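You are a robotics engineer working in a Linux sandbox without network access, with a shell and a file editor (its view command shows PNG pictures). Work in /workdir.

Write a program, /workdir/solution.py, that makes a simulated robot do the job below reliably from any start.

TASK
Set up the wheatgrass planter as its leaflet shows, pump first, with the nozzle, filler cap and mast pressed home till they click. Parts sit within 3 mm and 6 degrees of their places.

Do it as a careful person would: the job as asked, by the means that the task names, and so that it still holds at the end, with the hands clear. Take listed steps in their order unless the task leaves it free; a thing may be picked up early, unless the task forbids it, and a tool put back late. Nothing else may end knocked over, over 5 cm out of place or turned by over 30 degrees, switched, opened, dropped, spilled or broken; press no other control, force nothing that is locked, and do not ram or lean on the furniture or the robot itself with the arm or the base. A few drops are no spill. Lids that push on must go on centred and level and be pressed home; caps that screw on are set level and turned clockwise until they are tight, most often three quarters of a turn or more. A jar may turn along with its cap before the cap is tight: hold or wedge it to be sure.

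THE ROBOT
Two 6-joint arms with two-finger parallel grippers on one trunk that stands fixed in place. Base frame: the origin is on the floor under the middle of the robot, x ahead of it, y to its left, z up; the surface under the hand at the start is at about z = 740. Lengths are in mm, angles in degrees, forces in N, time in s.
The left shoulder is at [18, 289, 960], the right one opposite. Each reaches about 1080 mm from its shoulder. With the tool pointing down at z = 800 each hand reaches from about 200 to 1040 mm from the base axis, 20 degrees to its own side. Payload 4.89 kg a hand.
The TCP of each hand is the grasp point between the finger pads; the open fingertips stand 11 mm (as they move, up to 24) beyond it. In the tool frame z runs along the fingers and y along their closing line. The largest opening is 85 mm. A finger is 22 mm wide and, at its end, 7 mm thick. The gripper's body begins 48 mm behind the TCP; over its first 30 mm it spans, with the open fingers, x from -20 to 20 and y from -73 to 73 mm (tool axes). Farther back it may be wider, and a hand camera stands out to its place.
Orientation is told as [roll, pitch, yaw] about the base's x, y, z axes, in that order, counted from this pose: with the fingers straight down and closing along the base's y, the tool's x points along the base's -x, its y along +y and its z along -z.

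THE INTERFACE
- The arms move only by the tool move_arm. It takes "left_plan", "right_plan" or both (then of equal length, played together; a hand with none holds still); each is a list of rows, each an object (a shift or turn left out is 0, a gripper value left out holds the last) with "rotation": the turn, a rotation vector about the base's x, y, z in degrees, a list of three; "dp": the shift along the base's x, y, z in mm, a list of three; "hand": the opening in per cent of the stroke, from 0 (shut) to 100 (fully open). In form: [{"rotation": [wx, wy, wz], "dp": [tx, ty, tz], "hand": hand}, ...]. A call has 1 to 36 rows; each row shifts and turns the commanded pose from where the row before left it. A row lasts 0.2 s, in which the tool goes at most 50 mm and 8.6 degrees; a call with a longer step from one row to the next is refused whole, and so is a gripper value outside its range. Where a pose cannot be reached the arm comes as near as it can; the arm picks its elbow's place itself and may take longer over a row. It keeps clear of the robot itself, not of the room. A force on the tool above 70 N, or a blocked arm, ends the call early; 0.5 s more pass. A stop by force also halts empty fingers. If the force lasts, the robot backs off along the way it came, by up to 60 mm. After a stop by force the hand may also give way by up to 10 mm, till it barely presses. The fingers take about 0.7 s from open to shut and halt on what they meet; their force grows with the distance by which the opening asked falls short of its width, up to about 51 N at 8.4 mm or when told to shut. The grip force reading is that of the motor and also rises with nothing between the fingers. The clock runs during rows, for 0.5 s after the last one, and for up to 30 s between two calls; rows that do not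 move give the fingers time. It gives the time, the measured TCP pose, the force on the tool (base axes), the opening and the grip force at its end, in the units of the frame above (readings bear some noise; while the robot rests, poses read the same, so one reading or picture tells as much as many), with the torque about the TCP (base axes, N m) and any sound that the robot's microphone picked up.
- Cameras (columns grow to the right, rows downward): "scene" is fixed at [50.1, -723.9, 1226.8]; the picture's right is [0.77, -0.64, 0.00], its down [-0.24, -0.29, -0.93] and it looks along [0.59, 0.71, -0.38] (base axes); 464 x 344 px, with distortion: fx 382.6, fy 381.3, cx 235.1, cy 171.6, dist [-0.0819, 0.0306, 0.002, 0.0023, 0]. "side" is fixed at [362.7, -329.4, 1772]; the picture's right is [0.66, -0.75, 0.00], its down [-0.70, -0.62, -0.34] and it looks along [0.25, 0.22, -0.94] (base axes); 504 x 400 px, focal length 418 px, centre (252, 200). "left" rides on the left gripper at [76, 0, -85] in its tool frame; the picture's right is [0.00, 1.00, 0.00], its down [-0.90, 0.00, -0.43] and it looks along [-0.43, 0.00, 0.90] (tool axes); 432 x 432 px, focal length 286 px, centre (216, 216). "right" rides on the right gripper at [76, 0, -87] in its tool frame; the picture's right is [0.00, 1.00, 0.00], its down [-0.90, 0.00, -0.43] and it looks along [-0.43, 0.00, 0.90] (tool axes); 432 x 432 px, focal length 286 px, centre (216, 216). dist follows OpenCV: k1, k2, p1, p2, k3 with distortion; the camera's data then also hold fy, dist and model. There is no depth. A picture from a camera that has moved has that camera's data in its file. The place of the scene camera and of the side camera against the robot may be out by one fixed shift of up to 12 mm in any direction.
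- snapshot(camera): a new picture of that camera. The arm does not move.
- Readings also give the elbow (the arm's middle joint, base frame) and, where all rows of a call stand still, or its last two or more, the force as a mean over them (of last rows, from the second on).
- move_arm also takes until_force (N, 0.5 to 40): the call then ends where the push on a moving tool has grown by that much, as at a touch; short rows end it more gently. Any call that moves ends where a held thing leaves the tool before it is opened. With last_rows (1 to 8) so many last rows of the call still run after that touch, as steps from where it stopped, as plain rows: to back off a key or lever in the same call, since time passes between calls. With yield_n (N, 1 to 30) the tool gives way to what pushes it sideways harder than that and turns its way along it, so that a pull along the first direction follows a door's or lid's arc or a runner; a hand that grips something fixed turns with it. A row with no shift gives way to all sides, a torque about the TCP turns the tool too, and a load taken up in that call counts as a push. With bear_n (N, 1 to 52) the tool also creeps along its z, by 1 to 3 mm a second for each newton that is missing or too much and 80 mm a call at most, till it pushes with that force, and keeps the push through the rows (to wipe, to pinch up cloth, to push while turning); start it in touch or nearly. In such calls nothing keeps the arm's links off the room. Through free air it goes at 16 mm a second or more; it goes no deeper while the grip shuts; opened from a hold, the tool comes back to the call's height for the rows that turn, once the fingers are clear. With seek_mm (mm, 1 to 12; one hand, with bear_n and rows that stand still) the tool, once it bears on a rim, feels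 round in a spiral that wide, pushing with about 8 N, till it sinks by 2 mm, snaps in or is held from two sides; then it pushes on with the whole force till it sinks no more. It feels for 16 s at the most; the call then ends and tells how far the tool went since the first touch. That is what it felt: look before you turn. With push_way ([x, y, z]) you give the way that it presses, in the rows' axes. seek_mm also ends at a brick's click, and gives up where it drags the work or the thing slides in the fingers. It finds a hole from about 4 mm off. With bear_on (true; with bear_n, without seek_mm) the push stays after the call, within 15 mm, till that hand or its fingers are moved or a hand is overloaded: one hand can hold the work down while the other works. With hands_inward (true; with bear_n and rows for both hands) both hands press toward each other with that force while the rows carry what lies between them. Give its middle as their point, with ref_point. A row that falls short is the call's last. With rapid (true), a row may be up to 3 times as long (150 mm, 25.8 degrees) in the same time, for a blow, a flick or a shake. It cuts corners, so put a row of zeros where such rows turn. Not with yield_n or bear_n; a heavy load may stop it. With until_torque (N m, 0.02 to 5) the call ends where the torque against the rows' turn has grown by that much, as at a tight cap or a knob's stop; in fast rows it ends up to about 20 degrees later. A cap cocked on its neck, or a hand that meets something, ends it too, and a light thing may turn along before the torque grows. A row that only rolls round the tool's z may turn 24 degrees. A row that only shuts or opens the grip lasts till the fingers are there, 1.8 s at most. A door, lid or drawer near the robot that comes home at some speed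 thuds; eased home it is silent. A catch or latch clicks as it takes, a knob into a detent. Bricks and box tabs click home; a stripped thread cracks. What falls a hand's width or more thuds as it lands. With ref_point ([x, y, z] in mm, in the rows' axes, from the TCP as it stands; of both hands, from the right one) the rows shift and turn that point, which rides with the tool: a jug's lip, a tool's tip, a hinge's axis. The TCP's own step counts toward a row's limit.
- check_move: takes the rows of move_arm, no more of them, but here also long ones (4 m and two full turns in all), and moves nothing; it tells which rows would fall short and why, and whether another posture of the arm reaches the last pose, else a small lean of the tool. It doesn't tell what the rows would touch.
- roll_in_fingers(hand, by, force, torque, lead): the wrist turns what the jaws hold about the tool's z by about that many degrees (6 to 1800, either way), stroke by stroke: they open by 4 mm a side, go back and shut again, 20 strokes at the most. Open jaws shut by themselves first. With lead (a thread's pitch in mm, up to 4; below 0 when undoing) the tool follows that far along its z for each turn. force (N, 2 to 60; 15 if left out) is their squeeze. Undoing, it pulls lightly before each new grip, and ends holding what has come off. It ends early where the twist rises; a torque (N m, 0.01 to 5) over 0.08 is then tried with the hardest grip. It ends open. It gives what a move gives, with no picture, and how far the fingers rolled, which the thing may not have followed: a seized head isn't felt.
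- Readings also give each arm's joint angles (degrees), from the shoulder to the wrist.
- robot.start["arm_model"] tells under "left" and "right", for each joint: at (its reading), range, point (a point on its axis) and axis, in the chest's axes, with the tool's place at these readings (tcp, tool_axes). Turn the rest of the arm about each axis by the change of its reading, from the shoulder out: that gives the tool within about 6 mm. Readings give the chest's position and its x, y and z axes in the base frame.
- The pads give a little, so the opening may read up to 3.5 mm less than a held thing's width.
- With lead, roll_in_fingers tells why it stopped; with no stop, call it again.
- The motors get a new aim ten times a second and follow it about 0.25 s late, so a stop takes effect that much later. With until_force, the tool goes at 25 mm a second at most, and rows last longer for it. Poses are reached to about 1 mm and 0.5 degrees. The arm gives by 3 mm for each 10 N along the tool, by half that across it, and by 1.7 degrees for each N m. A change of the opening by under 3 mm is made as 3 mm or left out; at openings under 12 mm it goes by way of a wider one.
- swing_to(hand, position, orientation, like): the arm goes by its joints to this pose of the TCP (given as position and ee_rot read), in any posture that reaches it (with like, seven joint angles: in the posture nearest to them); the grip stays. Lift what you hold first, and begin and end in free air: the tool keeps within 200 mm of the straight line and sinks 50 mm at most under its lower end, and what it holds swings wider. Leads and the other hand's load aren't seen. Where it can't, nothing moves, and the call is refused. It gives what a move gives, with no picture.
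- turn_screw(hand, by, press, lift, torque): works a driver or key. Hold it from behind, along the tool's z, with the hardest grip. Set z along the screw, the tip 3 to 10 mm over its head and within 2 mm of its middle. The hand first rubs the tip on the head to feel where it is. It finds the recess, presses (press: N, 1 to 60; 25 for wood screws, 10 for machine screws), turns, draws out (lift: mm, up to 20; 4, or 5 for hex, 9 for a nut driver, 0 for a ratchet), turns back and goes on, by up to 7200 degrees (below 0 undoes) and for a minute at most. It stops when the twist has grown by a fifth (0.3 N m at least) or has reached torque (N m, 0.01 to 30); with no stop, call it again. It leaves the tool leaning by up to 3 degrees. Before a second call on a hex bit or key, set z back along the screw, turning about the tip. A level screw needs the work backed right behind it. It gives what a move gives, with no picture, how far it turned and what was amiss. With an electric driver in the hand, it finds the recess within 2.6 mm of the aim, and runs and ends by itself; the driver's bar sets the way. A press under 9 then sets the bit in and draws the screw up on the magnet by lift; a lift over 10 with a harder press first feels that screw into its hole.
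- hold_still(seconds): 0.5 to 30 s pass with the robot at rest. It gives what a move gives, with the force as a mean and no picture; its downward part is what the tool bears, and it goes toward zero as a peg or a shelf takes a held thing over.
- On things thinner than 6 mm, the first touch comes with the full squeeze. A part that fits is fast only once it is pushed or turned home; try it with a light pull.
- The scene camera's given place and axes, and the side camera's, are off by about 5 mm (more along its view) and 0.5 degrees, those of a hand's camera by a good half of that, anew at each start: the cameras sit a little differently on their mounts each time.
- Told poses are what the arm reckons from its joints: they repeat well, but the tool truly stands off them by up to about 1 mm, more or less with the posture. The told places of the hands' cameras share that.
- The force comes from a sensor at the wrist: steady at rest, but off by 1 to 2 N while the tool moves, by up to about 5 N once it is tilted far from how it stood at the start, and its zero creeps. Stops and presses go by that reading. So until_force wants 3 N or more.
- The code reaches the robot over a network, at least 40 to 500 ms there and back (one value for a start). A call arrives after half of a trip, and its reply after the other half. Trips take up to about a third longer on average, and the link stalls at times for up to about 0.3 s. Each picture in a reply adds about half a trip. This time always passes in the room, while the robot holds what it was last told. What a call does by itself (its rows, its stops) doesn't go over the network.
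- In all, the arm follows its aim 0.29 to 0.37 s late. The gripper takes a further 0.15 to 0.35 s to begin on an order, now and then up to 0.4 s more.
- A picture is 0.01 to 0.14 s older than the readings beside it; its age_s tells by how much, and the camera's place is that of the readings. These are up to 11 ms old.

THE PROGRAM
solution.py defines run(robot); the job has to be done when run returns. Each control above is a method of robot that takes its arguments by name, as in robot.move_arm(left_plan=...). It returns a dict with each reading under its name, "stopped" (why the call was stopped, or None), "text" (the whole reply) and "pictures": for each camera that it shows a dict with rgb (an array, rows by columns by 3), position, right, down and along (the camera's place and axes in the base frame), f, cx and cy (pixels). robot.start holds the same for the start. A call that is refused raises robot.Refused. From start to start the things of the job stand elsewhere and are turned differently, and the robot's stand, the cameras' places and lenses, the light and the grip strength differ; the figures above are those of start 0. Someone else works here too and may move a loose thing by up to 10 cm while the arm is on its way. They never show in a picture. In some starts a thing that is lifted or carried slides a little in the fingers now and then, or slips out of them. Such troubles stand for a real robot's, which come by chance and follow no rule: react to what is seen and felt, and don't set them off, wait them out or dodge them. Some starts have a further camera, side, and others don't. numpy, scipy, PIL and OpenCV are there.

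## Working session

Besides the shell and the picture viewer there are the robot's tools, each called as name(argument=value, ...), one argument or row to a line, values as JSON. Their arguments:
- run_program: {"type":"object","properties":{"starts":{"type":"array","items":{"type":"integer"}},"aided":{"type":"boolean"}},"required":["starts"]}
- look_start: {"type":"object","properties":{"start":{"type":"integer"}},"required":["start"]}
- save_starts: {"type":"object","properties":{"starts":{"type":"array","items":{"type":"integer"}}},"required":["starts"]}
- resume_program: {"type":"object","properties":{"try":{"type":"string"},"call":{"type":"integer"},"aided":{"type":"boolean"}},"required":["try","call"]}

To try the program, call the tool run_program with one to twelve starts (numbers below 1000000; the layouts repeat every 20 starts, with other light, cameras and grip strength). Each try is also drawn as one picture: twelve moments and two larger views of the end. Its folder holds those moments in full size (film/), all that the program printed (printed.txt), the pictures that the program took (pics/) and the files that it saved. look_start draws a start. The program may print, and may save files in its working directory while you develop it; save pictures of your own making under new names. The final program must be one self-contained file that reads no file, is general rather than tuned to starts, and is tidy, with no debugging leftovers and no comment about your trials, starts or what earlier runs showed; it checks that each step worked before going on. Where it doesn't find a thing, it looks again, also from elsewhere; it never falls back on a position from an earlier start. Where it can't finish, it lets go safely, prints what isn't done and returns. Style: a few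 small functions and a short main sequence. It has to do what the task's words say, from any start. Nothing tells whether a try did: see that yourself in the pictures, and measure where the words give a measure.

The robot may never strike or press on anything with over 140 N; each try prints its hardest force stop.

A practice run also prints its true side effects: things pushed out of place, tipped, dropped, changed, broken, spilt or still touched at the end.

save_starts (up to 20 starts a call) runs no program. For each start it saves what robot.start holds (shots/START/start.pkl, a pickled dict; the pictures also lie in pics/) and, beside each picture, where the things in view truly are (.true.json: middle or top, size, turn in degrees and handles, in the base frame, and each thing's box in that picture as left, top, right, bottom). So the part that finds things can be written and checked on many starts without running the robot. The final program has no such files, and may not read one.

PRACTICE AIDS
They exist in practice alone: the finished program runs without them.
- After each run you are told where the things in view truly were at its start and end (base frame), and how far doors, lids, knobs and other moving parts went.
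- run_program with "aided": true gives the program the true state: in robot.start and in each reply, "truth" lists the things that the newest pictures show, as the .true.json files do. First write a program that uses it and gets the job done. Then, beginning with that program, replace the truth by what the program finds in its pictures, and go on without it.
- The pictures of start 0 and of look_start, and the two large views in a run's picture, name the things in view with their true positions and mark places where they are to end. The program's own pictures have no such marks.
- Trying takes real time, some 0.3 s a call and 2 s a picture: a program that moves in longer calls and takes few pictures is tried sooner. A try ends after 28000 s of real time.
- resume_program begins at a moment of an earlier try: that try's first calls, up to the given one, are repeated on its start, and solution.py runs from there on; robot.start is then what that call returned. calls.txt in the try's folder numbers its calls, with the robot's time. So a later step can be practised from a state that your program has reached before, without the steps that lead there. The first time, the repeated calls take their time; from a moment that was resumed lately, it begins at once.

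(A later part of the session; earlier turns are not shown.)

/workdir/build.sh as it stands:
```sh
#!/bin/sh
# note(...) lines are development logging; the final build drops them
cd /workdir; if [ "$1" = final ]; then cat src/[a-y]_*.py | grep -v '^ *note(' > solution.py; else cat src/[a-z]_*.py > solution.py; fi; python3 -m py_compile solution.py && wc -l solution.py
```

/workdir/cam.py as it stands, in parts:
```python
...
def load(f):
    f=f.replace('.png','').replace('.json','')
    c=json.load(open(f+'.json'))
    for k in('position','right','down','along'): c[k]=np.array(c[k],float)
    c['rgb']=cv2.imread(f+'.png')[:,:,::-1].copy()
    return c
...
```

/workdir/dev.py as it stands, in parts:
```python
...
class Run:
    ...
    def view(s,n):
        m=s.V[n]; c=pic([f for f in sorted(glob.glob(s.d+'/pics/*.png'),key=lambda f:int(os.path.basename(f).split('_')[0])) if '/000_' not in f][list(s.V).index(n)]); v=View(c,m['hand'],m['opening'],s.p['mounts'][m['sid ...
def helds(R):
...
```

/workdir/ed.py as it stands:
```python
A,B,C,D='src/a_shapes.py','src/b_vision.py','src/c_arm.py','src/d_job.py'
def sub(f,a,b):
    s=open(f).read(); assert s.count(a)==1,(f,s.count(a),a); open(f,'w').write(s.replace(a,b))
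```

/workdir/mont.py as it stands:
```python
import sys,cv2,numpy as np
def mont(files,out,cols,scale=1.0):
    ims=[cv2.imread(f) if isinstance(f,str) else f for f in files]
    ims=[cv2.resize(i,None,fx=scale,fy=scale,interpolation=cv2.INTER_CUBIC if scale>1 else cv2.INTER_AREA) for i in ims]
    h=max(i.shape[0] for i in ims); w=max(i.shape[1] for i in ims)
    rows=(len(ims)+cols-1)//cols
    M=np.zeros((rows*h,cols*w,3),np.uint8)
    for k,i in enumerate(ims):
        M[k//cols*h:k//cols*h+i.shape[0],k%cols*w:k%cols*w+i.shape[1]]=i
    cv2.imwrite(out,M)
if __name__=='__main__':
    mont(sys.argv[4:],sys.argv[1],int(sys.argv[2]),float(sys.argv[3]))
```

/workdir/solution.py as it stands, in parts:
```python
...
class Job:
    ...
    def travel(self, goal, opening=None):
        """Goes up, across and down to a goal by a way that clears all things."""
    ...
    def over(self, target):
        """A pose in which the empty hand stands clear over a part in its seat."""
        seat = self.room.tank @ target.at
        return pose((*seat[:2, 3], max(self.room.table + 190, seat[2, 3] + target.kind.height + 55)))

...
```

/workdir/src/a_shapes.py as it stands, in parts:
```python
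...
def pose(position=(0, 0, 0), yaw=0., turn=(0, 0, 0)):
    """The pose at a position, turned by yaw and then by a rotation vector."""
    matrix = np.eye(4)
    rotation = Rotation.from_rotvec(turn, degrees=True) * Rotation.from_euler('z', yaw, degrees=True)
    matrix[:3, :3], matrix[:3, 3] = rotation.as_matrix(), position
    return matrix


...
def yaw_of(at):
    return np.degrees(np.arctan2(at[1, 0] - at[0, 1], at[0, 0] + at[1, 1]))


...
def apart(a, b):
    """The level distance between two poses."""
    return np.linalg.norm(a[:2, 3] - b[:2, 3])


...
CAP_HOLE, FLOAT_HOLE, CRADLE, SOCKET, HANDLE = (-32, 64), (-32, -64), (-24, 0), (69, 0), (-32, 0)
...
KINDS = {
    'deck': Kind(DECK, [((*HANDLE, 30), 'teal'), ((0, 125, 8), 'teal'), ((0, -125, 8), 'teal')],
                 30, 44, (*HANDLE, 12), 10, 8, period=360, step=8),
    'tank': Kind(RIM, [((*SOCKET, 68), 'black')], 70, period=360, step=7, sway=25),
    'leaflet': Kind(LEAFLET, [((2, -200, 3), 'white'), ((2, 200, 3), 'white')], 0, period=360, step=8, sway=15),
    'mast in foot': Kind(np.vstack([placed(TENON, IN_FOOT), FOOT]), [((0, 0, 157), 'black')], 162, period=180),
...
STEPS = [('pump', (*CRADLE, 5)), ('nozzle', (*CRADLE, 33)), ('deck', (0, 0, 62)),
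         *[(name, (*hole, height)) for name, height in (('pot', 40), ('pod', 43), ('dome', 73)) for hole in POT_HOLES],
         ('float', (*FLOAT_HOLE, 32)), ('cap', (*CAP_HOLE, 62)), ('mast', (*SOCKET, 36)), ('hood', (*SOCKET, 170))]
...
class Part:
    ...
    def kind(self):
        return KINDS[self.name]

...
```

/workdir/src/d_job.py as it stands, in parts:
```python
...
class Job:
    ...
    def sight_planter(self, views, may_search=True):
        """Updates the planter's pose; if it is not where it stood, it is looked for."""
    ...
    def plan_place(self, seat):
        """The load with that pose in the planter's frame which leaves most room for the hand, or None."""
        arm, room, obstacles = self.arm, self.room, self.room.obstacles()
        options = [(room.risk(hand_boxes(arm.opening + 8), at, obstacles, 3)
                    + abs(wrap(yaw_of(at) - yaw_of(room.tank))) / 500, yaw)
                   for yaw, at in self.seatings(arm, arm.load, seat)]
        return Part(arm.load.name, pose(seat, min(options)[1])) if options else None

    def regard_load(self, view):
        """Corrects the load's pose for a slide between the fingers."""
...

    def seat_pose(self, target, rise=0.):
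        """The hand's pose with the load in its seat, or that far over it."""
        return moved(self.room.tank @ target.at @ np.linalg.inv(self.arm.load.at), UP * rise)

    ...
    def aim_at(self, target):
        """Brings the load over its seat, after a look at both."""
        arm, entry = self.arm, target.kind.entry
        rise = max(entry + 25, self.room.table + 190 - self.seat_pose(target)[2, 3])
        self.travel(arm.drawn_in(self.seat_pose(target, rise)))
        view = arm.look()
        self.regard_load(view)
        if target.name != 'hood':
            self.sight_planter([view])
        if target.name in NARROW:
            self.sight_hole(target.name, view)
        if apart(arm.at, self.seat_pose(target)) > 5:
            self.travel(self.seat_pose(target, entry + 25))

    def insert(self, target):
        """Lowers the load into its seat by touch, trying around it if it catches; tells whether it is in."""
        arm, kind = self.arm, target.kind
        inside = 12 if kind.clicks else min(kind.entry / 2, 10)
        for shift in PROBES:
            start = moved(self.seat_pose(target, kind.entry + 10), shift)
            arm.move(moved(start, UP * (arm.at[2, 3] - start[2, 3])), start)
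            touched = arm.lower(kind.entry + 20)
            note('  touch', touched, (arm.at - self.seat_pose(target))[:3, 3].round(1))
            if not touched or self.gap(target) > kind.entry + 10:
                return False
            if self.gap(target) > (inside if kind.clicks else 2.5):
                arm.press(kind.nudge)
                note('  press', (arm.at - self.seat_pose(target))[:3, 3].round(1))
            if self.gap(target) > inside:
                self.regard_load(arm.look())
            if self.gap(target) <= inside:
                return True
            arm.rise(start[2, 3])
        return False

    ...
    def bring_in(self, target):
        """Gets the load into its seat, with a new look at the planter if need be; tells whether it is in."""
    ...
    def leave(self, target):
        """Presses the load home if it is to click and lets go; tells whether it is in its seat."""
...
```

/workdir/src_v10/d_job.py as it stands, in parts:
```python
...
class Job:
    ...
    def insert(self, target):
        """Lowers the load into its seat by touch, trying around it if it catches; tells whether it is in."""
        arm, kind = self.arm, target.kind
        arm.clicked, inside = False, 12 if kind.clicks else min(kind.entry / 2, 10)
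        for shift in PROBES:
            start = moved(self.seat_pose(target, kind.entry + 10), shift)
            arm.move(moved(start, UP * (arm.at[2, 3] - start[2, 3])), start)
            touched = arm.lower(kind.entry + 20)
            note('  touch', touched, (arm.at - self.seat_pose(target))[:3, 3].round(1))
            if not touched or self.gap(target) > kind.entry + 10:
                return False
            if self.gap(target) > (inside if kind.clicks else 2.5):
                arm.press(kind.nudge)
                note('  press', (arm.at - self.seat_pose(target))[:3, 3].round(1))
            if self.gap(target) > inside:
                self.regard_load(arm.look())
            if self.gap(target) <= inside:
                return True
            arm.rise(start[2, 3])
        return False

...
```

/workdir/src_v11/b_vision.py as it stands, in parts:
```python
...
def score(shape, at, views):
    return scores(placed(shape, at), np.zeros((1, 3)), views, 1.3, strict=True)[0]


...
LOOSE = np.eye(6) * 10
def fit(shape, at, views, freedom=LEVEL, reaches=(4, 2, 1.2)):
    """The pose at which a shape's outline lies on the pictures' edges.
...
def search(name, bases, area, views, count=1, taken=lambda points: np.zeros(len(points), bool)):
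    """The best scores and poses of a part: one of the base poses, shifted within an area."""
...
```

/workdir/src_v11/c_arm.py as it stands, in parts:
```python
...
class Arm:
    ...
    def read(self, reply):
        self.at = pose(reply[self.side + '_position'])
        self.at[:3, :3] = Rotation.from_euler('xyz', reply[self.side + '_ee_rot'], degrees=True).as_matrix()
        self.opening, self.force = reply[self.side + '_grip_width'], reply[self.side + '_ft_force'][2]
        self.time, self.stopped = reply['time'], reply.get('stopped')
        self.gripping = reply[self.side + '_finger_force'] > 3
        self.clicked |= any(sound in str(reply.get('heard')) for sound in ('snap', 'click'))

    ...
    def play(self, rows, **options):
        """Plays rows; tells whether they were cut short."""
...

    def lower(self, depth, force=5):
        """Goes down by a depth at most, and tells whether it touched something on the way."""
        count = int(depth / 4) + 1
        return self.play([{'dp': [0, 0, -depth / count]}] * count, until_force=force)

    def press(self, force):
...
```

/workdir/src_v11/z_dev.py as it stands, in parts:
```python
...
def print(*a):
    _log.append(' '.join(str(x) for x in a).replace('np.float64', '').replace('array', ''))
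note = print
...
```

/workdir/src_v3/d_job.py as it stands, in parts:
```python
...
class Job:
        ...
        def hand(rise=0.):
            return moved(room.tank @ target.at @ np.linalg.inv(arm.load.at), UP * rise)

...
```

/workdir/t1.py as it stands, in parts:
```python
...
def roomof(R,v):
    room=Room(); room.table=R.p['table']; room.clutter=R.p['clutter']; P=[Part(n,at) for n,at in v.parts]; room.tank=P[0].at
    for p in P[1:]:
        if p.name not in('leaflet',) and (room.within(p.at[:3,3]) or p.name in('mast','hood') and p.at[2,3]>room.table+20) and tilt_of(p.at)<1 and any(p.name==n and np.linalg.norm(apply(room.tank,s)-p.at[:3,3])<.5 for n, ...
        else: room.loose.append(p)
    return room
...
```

View /workdir/v/a.png

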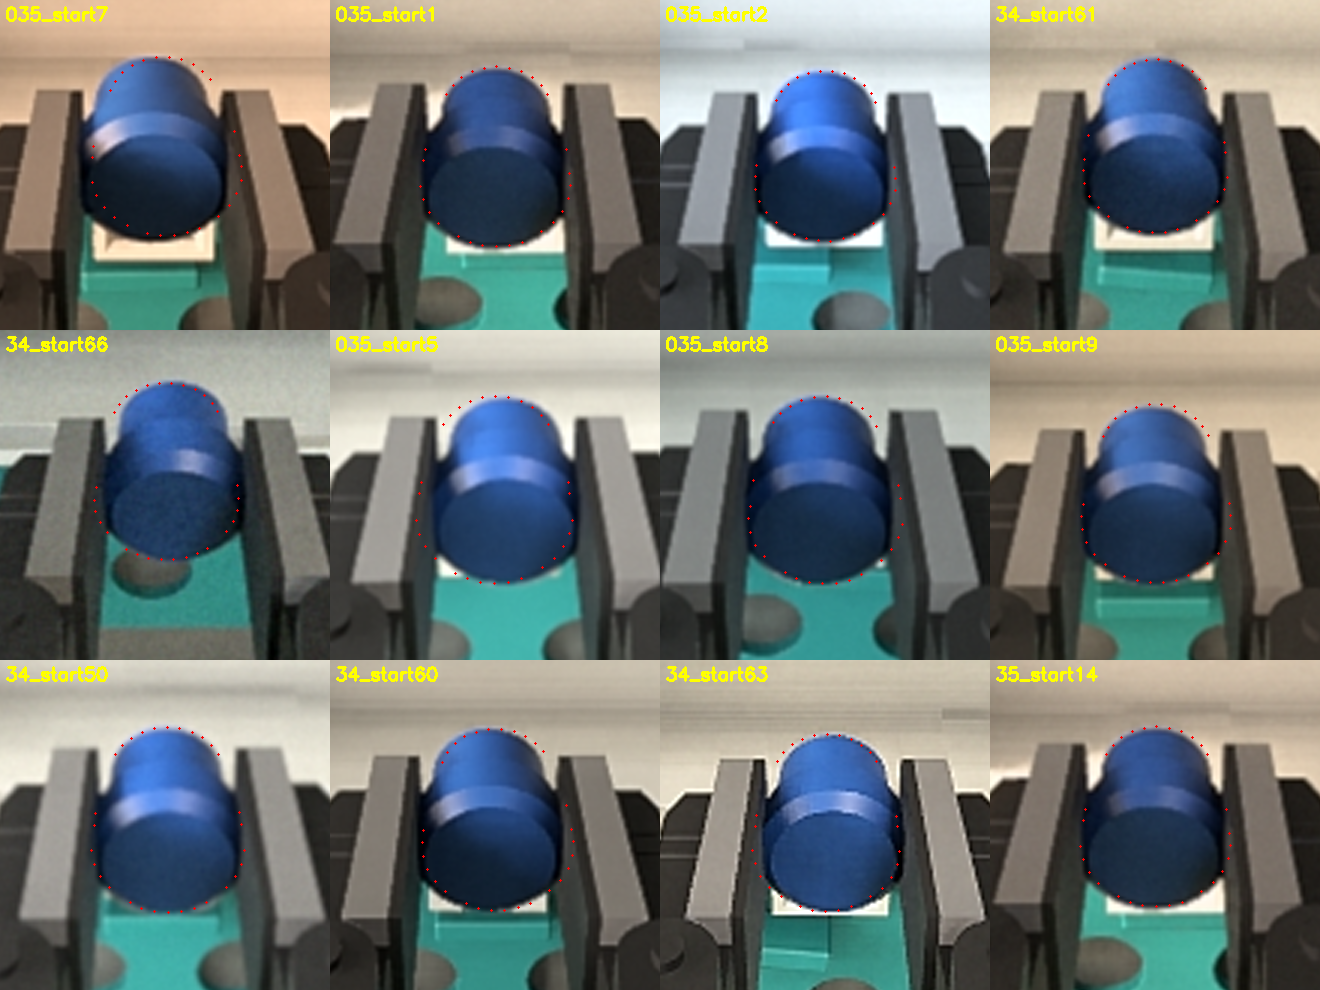

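```bash
cd /workdir; export OMP_NUM_THREADS=1 OPENBLAS_NUM_THREADS=1; mv src/z_seatdrop.py z_seatdrop.txt; python3 - <<'E'
from ed import *
sub(D, '''    def seat_pose(self, target, rise=0.):
''', '''    def centre_load(self, view):
        """Sets the load where the camera sees it between the fingers, so that the camera's error cancels."""
        arm = self.arm
        shape, at = arm.load.kind.shape, arm.at @ arm.load.at
        seen = fit(shape, at, [view], np.array([[*arm.at[:3, 1] * 10, 0, 0, 0], LOOSE[2]]), (2.5, 1.5, 1))
        note(f'  centred {score(shape, seen, [view]):.2f}', (np.linalg.inv(arm.at) @ seen - arm.load.at)[:3, 3].round(1))
        if score(shape, seen, [view]) > .7 and apart(seen, at) < 2.5:
            arm.load.at[1, 3] = (np.linalg.inv(arm.at) @ seen)[1, 3]

    def seat_pose(self, target, rise=0.):
''')
sub(D, """        if target.name != 'hood':
            self.sight_planter([view])
""", """        if target.name == 'nozzle':
            self.centre_load(view)
        if target.name != 'hood':
            self.sight_planter([view])
""")
sub(D, "            touched = arm.lower(kind.entry + 20)\n", "            touched = arm.lower(kind.entry + 20, trim=(start - arm.at)[:2, 3])\n")
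sub(C, '''    def lower(self, depth, force=5):
        """Goes down by a depth at most, and tells whether it touched something on the way."""
        count = int(depth / 4) + 1
        return self.play([{'dp': [0, 0, -depth / count]}] * count, until_force=force)
''', '''    def lower(self, depth, force=5, trim=(0, 0)):
        """Goes down by a depth at most, after a small level trim; tells whether it touched something."""
        count = int(depth / 4) + 1
        rows = [{'dp': [*map(float, trim), -depth / count]}] + [{'dp': [0, 0, -depth / count]}] * (count - 1)
        return self.play(rows, until_force=force)
''')
E
python3 - <<'E'
from t1 import *
import types
for r in ['035_start7','035_start2','034_start61','034_start66','035_start5','035_start8','035_start9','034_start50','034_start60','034_start63','035_start14','034_start52','034_start53','034_start54','034_start62','034_start64','034_start65']:
    R=Run(r); name,n,L=[h for h in helds(R) if h[0]=='nozzle'][0]; v=R.view(n)
    job=Job.__new__(Job); job.arm=types.SimpleNamespace(at=v.hand,load=Part('nozzle',L.copy()))
    import builtins,dev; dev.note=lambda *a:None; job.regard_load(v); dev.note=print; print(r,end=''); job.centre_load(v)
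R=Run('035_start7'); name,n,L=[h for h in helds(R) if h[0]=='nozzle'][0]; v=R.view(n); room=roomof(R,v)
S=dict(table=room.table,tank=room.tank.tolist(),clutter=room.clutter.round().tolist(),loose=[(p.name,p.at.tolist()) for p in room.loose],fitted=[(p.name,pose((*CRADLE,5),yaw_of(p.at)).tolist()) for p in room.fitted],mounts={k:m.tolist() for k,m in R.p['mounts'].items()},load=L.tolist())
open('src/z_resume.py','w').write('''
_S = %r
def _run(robot):
    job = Job(robot); s = _S; room = job.room
    room.table, room.tank, room.clutter = s['table'], np.array(s['tank']), np.array(s['clutter'])
    room.loose, room.fitted = ([Part(n, np.array(at)) for n, at in s[k]] for k in ('loose', 'fitted'))
    for arm in job.arms: arm.mount = np.array(s['mounts'][arm.side])
    job.arm = arm = job.arms[1]; arm.load = Part('nozzle', np.array(s['load']))
    arm.aim = pose((551.0, 99.2, 930), yaw_of(arm.at))
    target = job.plan_place(STEPS[1][1])
    note('result', job.bring_in(target), job.leave(target), '|'.join(_log))
''' % S)
E
./build.sh
```

```text
035_start7  centred 0.93 [-0.  -2.2  0.5]
035_start2  centred 0.88 [ 0.  -1.   0.4]
034_start61  centred 0.98 [ 0.  -0.3  0. ]
034_start66  centred 0.89 [0.  1.2 0.1]
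035_start5  centred 0.66 [-0.   2.2 -0.8]
035_start8  centred 0.71 [-0.  -1.5 -1. ]
035_start9  centred 0.70 [ 0.  -1.5  0.1]
034_start50  centred 0.63 [ 0.   0.6 -1.3]
034_start60  centred 0.80 [-0.  -1.5 -0.6]
034_start63  centred 0.91 [-0.   1.1 -0.4]
035_start14  centred 0.96 [ 0.  -0.7 -1.9]
034_start52  centred 0.95 [ 0.  -1.  -0.6]
034_start53  centred 0.76 [ 0.   0.4 -1.5]
034_start54  centred 0.96 [ 0.  -0.8 -0.1]
034_start62  centred 0.96 [ 0.  -0.2 -1.3]
034_start64  centred 0.96 [ 0.  -0.7 -1.1]
034_start65  centred 0.96 [ 0.  -0.2 -0.5]
1673 solution.py
```

```bash
cd /workdir; export OMP_NUM_THREADS=1 OPENBLAS_NUM_THREADS=1; python3 - <<'E'
import re,numpy as np
off={'035_start2':-1,'034_start61':-.3,'034_start66':1.2,'035_start5':2.2,'035_start8':-1.5,'035_start9':-1.5,'034_start50':.6,'034_start60':-1.5,'034_start63':1.1,'035_start14':-.7,'034_start52':-1,'034_start53':.4,'034_start54':-.8,'034_start62':-.2,'034_start64':-.7,'034_start65':-.2}
from dev import *
X=[]
for r,o in off.items():
    R=Run(r); name,n,L=[h for h in helds(R) if h[0]=='nozzle'][0]; yaw=yaw_of(R.V[n]['hand'])
    log=open(R.d+'/log.txt').read().split('\n'); i=[k for k,l in enumerate(log) if l.startswith('nozzle (')][0]
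    vec=lambda l:[float(x) for x in re.search(r'\[(.*?)\]',l).group(1).split()]
    j=[k for k in range(i,len(log)) if 'push' in log[k]][0]; t=[k for k in range(i,j) if 'touch' in log[k]][-1]; p=[l for l in log[j:] if 'planter' in l][0]
    X.append((o,vec(log[t])[1],vec(log[j])[1],vec(p)[1])); print(r,round(yaw),X[-1])
X=np.array(X); print(np.linalg.lstsq(np.c_[X[:,0],X[:,2],np.ones(len(X))],X[:,3],rcond=None)[:2])
E
python3 - <<'E'
from ed import *
sub(D, "if score(shape, seen, [view]) > .7 and apart(seen, at) < 2.5:", "if score(shape, seen, [view]) > .6 and apart(seen, at) < 3:")
E
./build.sh
```

```text
035_start2 0 (-1, 0.5, 0.9, 0.2)
034_start61 0 (-0.3, 0.5, 0.7, 0.2)
034_start66 0 (1.2, 0.2, 0.1, -0.1)
035_start5 0 (2.2, 0.3, 0.3, 0.0)
035_start8 0 (-1.5, -1.1, 0.2, -0.0)
035_start9 0 (-1.5, -0.1, 0.4, -0.1)
034_start50 0 (0.6, 0.1, 0.9, -0.1)
034_start60 0 (-1.5, 0.1, 0.4, 0.1)
034_start63 0 (1.1, -0.1, 0.3, -0.0)
035_start14 0 (-0.7, -0.8, 0.1, -0.2)
034_start52 0 (-1, 0.5, 1.1, 0.3)
034_start53 0 (0.4, 0.7, 0.9, 0.2)
034_start54 0 (-0.8, -1.0, 0.6, -0.1)
034_start62 0 (-0.2, 0.3, 0.8, 0.3)
034_start64 0 (-0.7, 0.3, 1.0, 0.3)
034_start65 0 (-0.2, -0.1, 0.7, 0.3)
(array([-0.00499261,  0.38097336, -0.14378879]), array([0.21971843]))
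1673 solution.py
```

```bash
cd /workdir; export OMP_NUM_THREADS=1 OPENBLAS_NUM_THREADS=1; python3 - <<'E'
from dev import *
off={'035_start7':-2.2,'035_start2':-1,'034_start61':-.3,'034_start66':1.2,'035_start5':2.2,'035_start8':-1.5,'035_start9':-1.5,'034_start50':.6,'034_start60':-1.5,'034_start63':1.1,'035_start14':-.7,'034_start52':-1,'034_start53':.4,'034_start54':-.8,'034_start62':-.2,'034_start64':-.7,'034_start65':-.2}
for r,o in sorted(off.items(),key=lambda x:x[1]):
    R=Run(r); name,n,L=[h for h in helds(R) if h[0]=='nozzle'][0]; s=R.V[n]['side']
    k=[c['n'] for c in R.calls if c['n']>n and c['kw'].get('bear_n')==35][0]
    C=R.calls[k-2:k+3]
    ys=[]
    for nm,m,LL in helds(R):
        if nm in('cap','float','pod') and R.V[m]['side']==s and len(ys)<9:
            v=R.view(m); at=v.hand@LL; sh=KINDS[nm].shape; f=fit(sh,at,[v],np.array([[*v.hand[:3,1]*10,0,0,0],LOOSE[2]]),(4,2.5,1.5,1))
            ys.append('%s%.1f'%(nm[0],(np.linalg.inv(v.hand)@f)[1,3]))
    print('%-12s %4.1f %s'%(r,o,s[0]),'Fy',[c[s+'_ft_force'][1] for c in C[:4]],'mount',R.p['mounts'][s].round(1),*ys)
E
```

```text
035_start7   -2.2 r Fy [-0.3, -6.8, -1.0, -0.4] mount [-3.6  1.4  2.  -0.4  0.   0.2]
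035_start8   -1.5 r Fy [0.5, 0.0, -0.8, 2.2] mount [-1.2 -2.9  3.5 -0.1  0.1 -0. ] p-0.3 p-1.4 p-0.7 p-0.6 f-1.2 c-1.0
035_start9   -1.5 r Fy [0.0, -1.4, -2.7, 0.2] mount [-0.3 -1.3 -2.3 -0.3  0.3 -0.3] p-0.4 p-0.4 p-0.9 p-0.5 f-1.0 c-0.9
034_start60  -1.5 r Fy [0.0, -1.8, -3.6, -1.6] mount [-2.2 -0.3  1.  -0.1 -0.   0.1] p-0.1 p-1.1 p-0.3 p-0.4 f-1.1 c-2.0
035_start2   -1.0 r Fy [-0.3, -2.5, -3.7, -0.6] mount [ 0.8 -2.1 -5.9  0.1 -0.2  0. ] p-0.2 p-0.5 p-0.3 p-0.3 f-0.9 f-0.5 f0.1 c-1.3
034_start52  -1.0 r Fy [0.1, -2.5, -4.0, 0.4] mount [-2.4 -0.5 -5.1 -0.2 -0.2  0.1] p-0.0 p-0.7 p-0.2 p-0.0 f-0.9 f-0.5 c-0.5
034_start54  -0.8 r Fy [0.6, 1.0, -0.9, 3.0] mount [ 0.1  0.4 -1.2  0.1  0.2 -0.2] p-0.2 p-0.5 p-0.8 p-1.2 f-1.5 c-0.7
035_start14  -0.7 r Fy [-0.6, -2.9, -3.7, -0.8] mount [ 2.7  0.6  1.7 -0.1  0.  -0.1] p-0.1 p-0.5 p-0.6 p-0.9 f-1.0 c-1.2
034_start64  -0.7 r Fy [0.8, -2.8, -2.8, -3.0] mount [-1.3  0.1 -5.8 -0.   0.2 -0.4] p-0.0 p-0.7 p-0.3 p-1.0 f-0.7 c-0.6
034_start61  -0.3 r Fy [0.2, -3.1, -2.4, -4.1] mount [-0.7 -1.4 -0.1  0.1  0.2 -0. ] p0.2 p0.1 p-0.7 p-0.5 f-1.0 c-0.5
034_start62  -0.2 r Fy [-0.4, -2.7, -2.8, -4.1] mount [ 2.2  0.6 -2.1  0.   0.1 -0.2] p0.3 p0.1 p0.0 p-0.1 f-0.1 c-0.0
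034_start65  -0.2 r Fy [-0.2, -4.6, -4.0, -4.2] mount [ 0.8  0.3  3.3 -0.  -0.2  0.3] p-0.9 p0.3 f-0.8 f-0.6 f-0.7 c-1.3
034_start53   0.4 r Fy [0.5, -2.2, -4.8, -1.8] mount [ 2.1 -2.7  0.4 -0.  -0.3 -0.2] p-0.1 p0.2 p-0.6 p0.0 f-0.1 c-0.1
034_start50   0.6 r Fy [0.2, -3.7, -4.3, -0.3] mount [-0.8 -3.9  0.4 -0.1 -0.1  0.2] p-0.4 p-0.2 p-0.2 f-1.2 c-0.7
034_start63   1.1 r Fy [0.4, -2.6, -2.5, -6.8] mount [-0.2 -0.4 -1.9 -0.1 -0.3 -0.2] p1.1 p0.4 p0.4 p0.6 f1.0 c0.7
034_start66   1.2 r Fy [0.1, -5.0, -6.6, -7.1] mount [-0.8  0.1 -0.2 -0.   0.1 -0. ] p0.9 p0.2 p0.5 p0.1 f0.9 c0.6
035_start5    2.2 r Fy [0.4, -4.9, -7.0, -2.4] mount [ 0.8 -1.   3.4 -0.1  0.  -0.1] p1.2 p1.3 f1.9 f1.9 f1.6 c1.1
```

```bash
cd /workdir; python3 - <<'E'
from ed import *
sub(D, "        if target.name == 'nozzle':\n            self.centre_load(view)", "        if target.name in ('nozzle', 'cap'):\n            self.centre_load(view)")
E
./build.sh; ls src
```

```text
1673 solution.py
a_shapes.py
b_vision.py
c_arm.py
d_job.py
z_dev.py
z_resume.py
```

resume_program(
  try="035_start7",
  call=82,
  aided=true,
)

```text
start 7: the program ran to its end; ended at 232 s after 11 calls; force stops 0; side effects: none; picture: runs/036_start7/film.png
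truly, at the start (base frame, mm): black water pump middle [508.0, -164.0, 759.0], turned -11.0 degrees; teal planter deck middle [735.0, 97.0, 755.0], turned -88.0 degrees; black net pot middle [474.0, -81.0, 761.0], turned -105.0 degrees; brown seed pod middle [351.0, -96.0, 764.0], turned -37.0 degrees; clear dome middle [431.0, 161.0, 757.0], turned 136.0 degrees; black net pot middle [730.0, -194.0, 761.0], turned -54.0 degrees; brown seed pod middle [756.0, -80.0, 764.0], turned 124.0 degrees; clear dome middle [759.0, 311.0, 757.0], turned 179.0 degrees; black net pot middle [423.0, 21.0, 761.0], turned -85.0 degrees; brown seed pod middle [428.0, -243.0, 764.0], turned 114.0 degrees; clear dome middle [454.0, 362.0, 757.0], turned -21.0 degrees; black net pot middle [572.0, -120.0, 761.0], turned 76.0 degrees; brown seed pod middle [845.0, -205.0, 764.0], turned 45.0 degrees; clear dome middle [410.0, 275.0, 757.0], turned 76.0 degrees; red level float middle [588.0, -180.0, 767.0], turned -98.0 degrees; white lamp hood middle [755.0, 397.0, 750.0], turned -180.0 degrees
truly, at the end (base frame, mm): black water pump middle [550.0, 101.0, 764.0], turned 90.0 degrees; teal planter deck middle [735.0, 97.0, 755.0], turned -88.0 degrees; black net pot middle [474.0, -81.0, 761.0], turned -105.0 degrees; brown seed pod middle [351.0, -96.0, 764.0], turned -37.0 degrees; clear dome middle [431.0, 161.0, 757.0], turned 136.0 degrees; black net pot middle [730.0, -194.0, 761.0], turned -54.0 degrees; brown seed pod middle [756.0, -80.0, 764.0], turned 124.0 degrees; clear dome middle [759.0, 311.0, 757.0], turned 179.0 degrees; black net pot middle [423.0, 21.0, 761.0], turned -85.0 degrees; brown seed pod middle [428.0, -243.0, 764.0], turned 114.0 degrees; clear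 dome middle [454.0, 362.0, 757.0], turned -21.0 degrees; black net pot middle [572.0, -120.0, 761.0], turned 76.0 degrees; brown seed pod middle [845.0, -205.0, 764.0], turned 45.0 degrees; clear dome middle [410.0, 275.0, 757.0], turned 76.0 degrees; red level float middle [588.0, -180.0, 767.0], turned -98.0 degrees; white lamp hood middle [755.0, 397.0, 750.0], turned -180.0 degrees
  planter 0.86 [0.1 0. ] 0.1
result True True     [pic 2 right]|  HELD [[-0.344, -0.939, -0.002, -0.852], [0.939, -0.344, -0.003, 0.108], [0.003, -0.003, 1.0, -28.883], [0.0, 0.0, 0.0, 1.0]]|  held 0.04 0.63 -4.7|  centred 0.94 [-0.  -2.3  0.5]|  planter 1.00 [ 0.  -0.2] 0.0|  touch True [ 0.6 -0.2  2.8]|    [5 heard snap; stopped None]|  push True [ 2.2  0.4 -5.1]|    [pic 11 right]|  planter 0.86 [0.1 0. ] 0.1 | calls 11 real 23 s
```

```bash
cd /workdir; rm -f src/z_resume.py src/z_seatdrop.py; rm -rf src_v12; cp -r src src_v12; ./build.sh final; awk 'length>120{print FILENAME": "FNR": "length": "$0}' solution.py; grep -n -i -E 'note\(|debug|trial|start [0-9]|truth|open\(|pickle' solution.py; python3 - <<'E'
import ast,re,builtins,symtable
s=open('/workdir/solution.py').read(); t=ast.parse(s)
g={}; exec(compile(s,'solution','exec'),g)
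def walk(tab):
    for sym in tab.get_symbols():
        if sym.is_global() and sym.is_referenced() and sym.get_name() not in g and not hasattr(builtins,sym.get_name()): print('undefined',sym.get_name())
    for c in tab.get_children(): walk(c)
walk(symtable.symtable(s,'s','exec'))
for f in ast.walk(t):
    if isinstance(f,ast.FunctionDef):
        st={n.id for n in ast.walk(f) if isinstance(n,ast.Name) and isinstance(n.ctx,ast.Store)}|{a.arg for a in f.args.args}
        ld={n.id for n in ast.walk(f) if isinstance(n,ast.Name) and isinstance(n.ctx,ast.Load)}
        if st-ld-{'_','self'}: print(f.name,st-ld)
for n in g:
    if len(re.findall(r'\b'+n+r'\b',s))<2 and n[0]!='_': print('once',n)
E
sed -n '/    def regard_load/,$p' solution.py
```

```text
1556 solution.py
506:        def misses(trial):
507:            change = changed(trial) @ np.linalg.inv(now)
509:                                   for view, points, pixels, normals in found] + [trial / 2])
648:        def misses(trial):
649:            change = deck_at(trial) @ np.linalg.inv(now)
651:                [((view.project(apply(change, points), view.mounted(trial[:6])) - pixels) * normals).sum(1) / reach
652:                 for view, points, pixels, normals in found] + [trial[:3] / 20, trial[3:6] / 2, trial[8:9] / 10])
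undefined at
undefined radius
undefined x
undefined y
undefined z
undefined turn
undefined name
undefined hole
undefined height
undefined yaw
    def regard_load(self, view):
        """Corrects the load's pose for a slide between the fingers."""
        arm = self.arm
        shape, at = TENON if arm.load.name == 'mast' else arm.load.kind.shape, arm.at @ arm.load.at
        seen = fit(shape, at, [view], LOOSE[2:3], (10, 3, 1.5))
        before, after = score(shape, at, [view]), score(shape, seen, [view])
        if abs(seen[2, 3] - at[2, 3]) > 2 and after > max(before + .15, .45):
            arm.load.at = np.linalg.inv(arm.at) @ seen

    def centre_load(self, view):
        """Sets the load where the camera sees it between the fingers, so that the camera's error cancels."""
        arm = self.arm
        shape, at = arm.load.kind.shape, arm.at @ arm.load.at
        seen = fit(shape, at, [view], np.array([[*arm.at[:3, 1] * 10, 0, 0, 0], LOOSE[2]]), (2.5, 1.5, 1))
        if score(shape, seen, [view]) > .6 and apart(seen, at) < 3:
            arm.load.at[1, 3] = (np.linalg.inv(arm.at) @ seen)[1, 3]

    def seat_pose(self, target, rise=0.):
        """The hand's pose with the load in its seat, or that far over it."""
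        return moved(self.room.tank @ target.at @ np.linalg.inv(self.arm.load.at), UP * rise)

    def gap(self, target):
        return self.arm.at[2, 3] - self.seat_pose(target)[2, 3]

    def aim_at(self, target):
        """Brings the load over its seat, after a look at both."""
        arm, entry = self.arm, target.kind.entry
        rise = max(entry + 25, self.room.table + 190 - self.seat_pose(target)[2, 3])
        self.travel(arm.drawn_in(self.seat_pose(target, rise)))
        view = arm.look()
        self.regard_load(view)
        if target.name in ('nozzle', 'cap'):
            self.centre_load(view)
        if target.name != 'hood':
            self.sight_planter([view])
        if target.name in NARROW:
            self.sight_hole(target.name, view)
        if apart(arm.at, self.seat_pose(target)) > 5:
            self.travel(self.seat_pose(target, entry + 25))

    def insert(self, target):
        """Lowers the load into its seat by touch, trying around it if it catches; tells whether it is in."""
        arm, kind = self.arm, target.kind
        inside = 12 if kind.clicks else min(kind.entry / 2, 10)
        for shift in PROBES:
            start = moved(self.seat_pose(target, kind.entry + 10), shift)
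            arm.move(moved(start, UP * (arm.at[2, 3] - start[2, 3])), start)
            touched = arm.lower(kind.entry + 20, trim=(start - arm.at)[:2, 3])
            if not touched or self.gap(target) > kind.entry + 10:
                return False
            if self.gap(target) > (inside if kind.clicks else 2.5):
                arm.press(kind.nudge)
            if self.gap(target) > inside:
                self.regard_load(arm.look())
            if self.gap(target) <= inside:
                return True
            arm.rise(start[2, 3])
        return False

    def press_home(self, target):
        """Presses a part down with the shut fingertips; tells whether it has clicked or is down."""
        arm = self.arm
        top = pose(apply(self.room.tank @ target.at, UP * (target.kind.height + fingertip(0))), yaw_of(arm.at))
        for force in (44, 52) if target.kind.clicks else (20,):
            arm.move(moved(top, UP * 45), moved(top, UP * 22), opening=0)
            arm.lower(26)
            if target.kind.clicks or arm.at[2, 3] > top[2, 3] + 1:
                arm.press(force)
            gap = arm.at[2, 3] - top[2, 3]
            arm.rise(max(self.room.table + 190, top[2, 3] + 45))
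            if arm.clicked:
                break
        return arm.clicked or gap < 2

    def is_seated(self, target, views):
        shape, at = SEATED.get(target.name, target.kind.shape), self.room.tank @ target.at
        if target.name == 'pod':    # its brown is lost against the pot, but its seeds are not
            return shows(views, apply(at, SEEDS), 'yellow').mean() > .1
        seen = fit(shape, at, views, LEVEL[:3 if target.kind.period else 2], (3, 1.5))
        return score(shape, seen, views) > .5 and close_to(seen, at, 4, 6)

    def verify(self, part, views):
        """Strikes a fitted part off unless the views, or else new ones from above, show it in its seat."""
        if not self.is_seated(part, views):
            views = self.look_around(self.room.tank @ part.at)
            self.sight_planter(views)
            if not self.is_seated(part, views):
                self.room.fitted.remove(part)
        return part in self.room.fitted

    def bring_in(self, target):
        """Gets the load into its seat, with a new look at the planter if need be; tells whether it is in."""
        for _ in range(2):
            self.arm.clicked = False
            with suppress(Blocked):
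                self.aim_at(target)
                if self.insert(target):
                    return True
            self.arm.rise(self.arm.at[2, 3] + target.kind.entry + 25)
            self.sight_planter(self.look_around(self.room.tank), False)
        return False

    def leave(self, target):
        """Presses the load home if it is to click and lets go; tells whether it is in its seat."""
        arm, kind = self.arm, target.kind
        if kind.clicks:
            arm.press(35)
        arm.open_to(arm.opening + 8)
        arm.rise(self.over(target)[2, 3])
        return self.settle(target)

    def over(self, target):
        """A pose in which the empty hand stands clear over a part in its seat."""
        seat = self.room.tank @ target.at
        return pose((*seat[:2, 3], max(self.room.table + 190, seat[2, 3] + target.kind.height + 55)))

    def settle(self, target):
        """Enters a part as fitted once it has clicked, or else is down and is seen in its seat."""
        arm = self.arm
        if (target.kind.clicks or target.name == 'hood') and not (arm.clicked or self.press_home(target)):
            return False
        self.room.fitted.append(target)
        view = arm.look()
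        if target.name not in ('mast', 'hood'):
            self.sight_planter([view])
        return target.kind.clicks and arm.clicked or self.verify(target, [view])

    def fell_in_place(self, name, near):
        """Tells whether a part has fallen into one of its seats near a place, and stays there."""
        targets = [Part(name, pose(seat)) for step, seat in self.room.to_do() if step == name]
        if name not in STUBBY and any(apart(self.room.tank @ target.at, near) < 100 for target in targets):
            views = self.look_around(near)
            self.sight_planter(views)
            for target in targets:
                if self.is_seated(target, views):
                    self.travel(self.over(target))
                    return self.settle(target)
        return False

    def install(self, name, seat):
        """Makes one attempt at fitting a part; if it fails, the part is looked for again."""
        room = self.room
        known = [part for part in room.loose if part.name == name]
        known.sort(key=lambda part: (not room.within(part.at[:3, 3]), not part.upright, part.at[1, 3]))
        self.pick(known[0] if known else self.find(name))
        try:
            target = self.plan_place(seat)
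            if target is None or not self.bring_in(target):
                self.find(name, self.set_aside())
                if target and name in ('pot', 'pod', 'dome'):   # another one may be in the way
                    self.fell_in_place(name, room.tank @ target.at)
            elif not self.leave(target):
                self.find(name, room.tank @ target.at)
        except Dropped as drop:
            if room.decked and apart(drop.at, room.tank) < 250:
                self.review()
            if not self.fell_in_place(name, drop.at):
                self.find(name, drop.at)

    def review(self):
        """Looks the planter over from the front, and strikes off the parts that have left their seats."""
        room = self.room
        views = [self.look_at(apply(room.tank, UP * 90), 320, yaw, -20) for yaw in (-15, 15)]
        self.sight_planter(views)
        for part in [part for part in room.fitted if part.name in ('dome', 'float', 'cap')]:
            if not self.verify(part, views):
                self.find(part.name, room.tank @ part.at)

    def assemble(self):
        """Goes through the leaflet's steps, always taking the first one that is not done."""
        while self.room.to_do():
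            if self.room.to_do()[0][0] in ('mast', 'hood'):     # these two bar the way to the deck
                self.review()
            name, seat = self.room.to_do()[0]
            self.attempts[name, seat] += 1
            if self.attempts[name, seat] > MOST_ATTEMPTS:
                raise Trouble(f'the {name} does not get to its place')
            self.install(name, seat)

    def stand_clear(self, errors):
        """Puts down what the hand still holds and takes the arm away."""
        with suppress(*errors):
            if self.arm.load:
                self.set_aside()
        with suppress(*errors):
            if self.arm.load:
                self.arm.lower(self.arm.at[2, 3] - self.room.table)
                self.arm.open_to(self.arm.opening + 14)
            self.park(self.arm)


def run(robot):
    job, errors = Job(robot), (Trouble, robot.Refused)
    for setbacks in range(3):
        try:
            if job.room.tank is None:
                job.survey(again=setbacks % 2)
            job.assemble()
            break
        except errors as trouble:
            print(f'Setback: {trouble}.')
        finally:
            job.stand_clear(errors)
    left = ', '.join(name for name, _ in job.room.to_do())
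    print(f'Not in place: {left}.' if left else 'The planter is set up.')
```

```bash
cd /workdir; python3 - <<'E'
from ed import *
sub(D, """            self.arm.clicked = False
            with suppress(Blocked):
""", """            with suppress(Blocked):
""")
sub(D, "        inside = 12 if kind.clicks else min(kind.entry / 2, 10)\n", "        arm.clicked, inside = False, 12 if kind.clicks else min(kind.entry / 2, 10)\n")
sub(D, """                    self.travel(self.over(target))
""", """                    self.arm.clicked = False
                    self.travel(self.over(target))
""")
E
sed -i 's/\btrial\b/guess/g' src/b_vision.py; rm -rf src_v12; cp -r src src_v12; ./build.sh final; grep -c -E 'note\(|trial' solution.py; grep -h -o 'heard [a-zA-Z ,]*;' runs/03[45]_*/log.txt | sort | uniq -c; md5sum solution.py
```

```text
1556 solution.py
0
      7 heard None;
     52 heard snap;
      7 heard thud;
2a7fc713c56e653c7c88d055dd8d6945  solution.py
```

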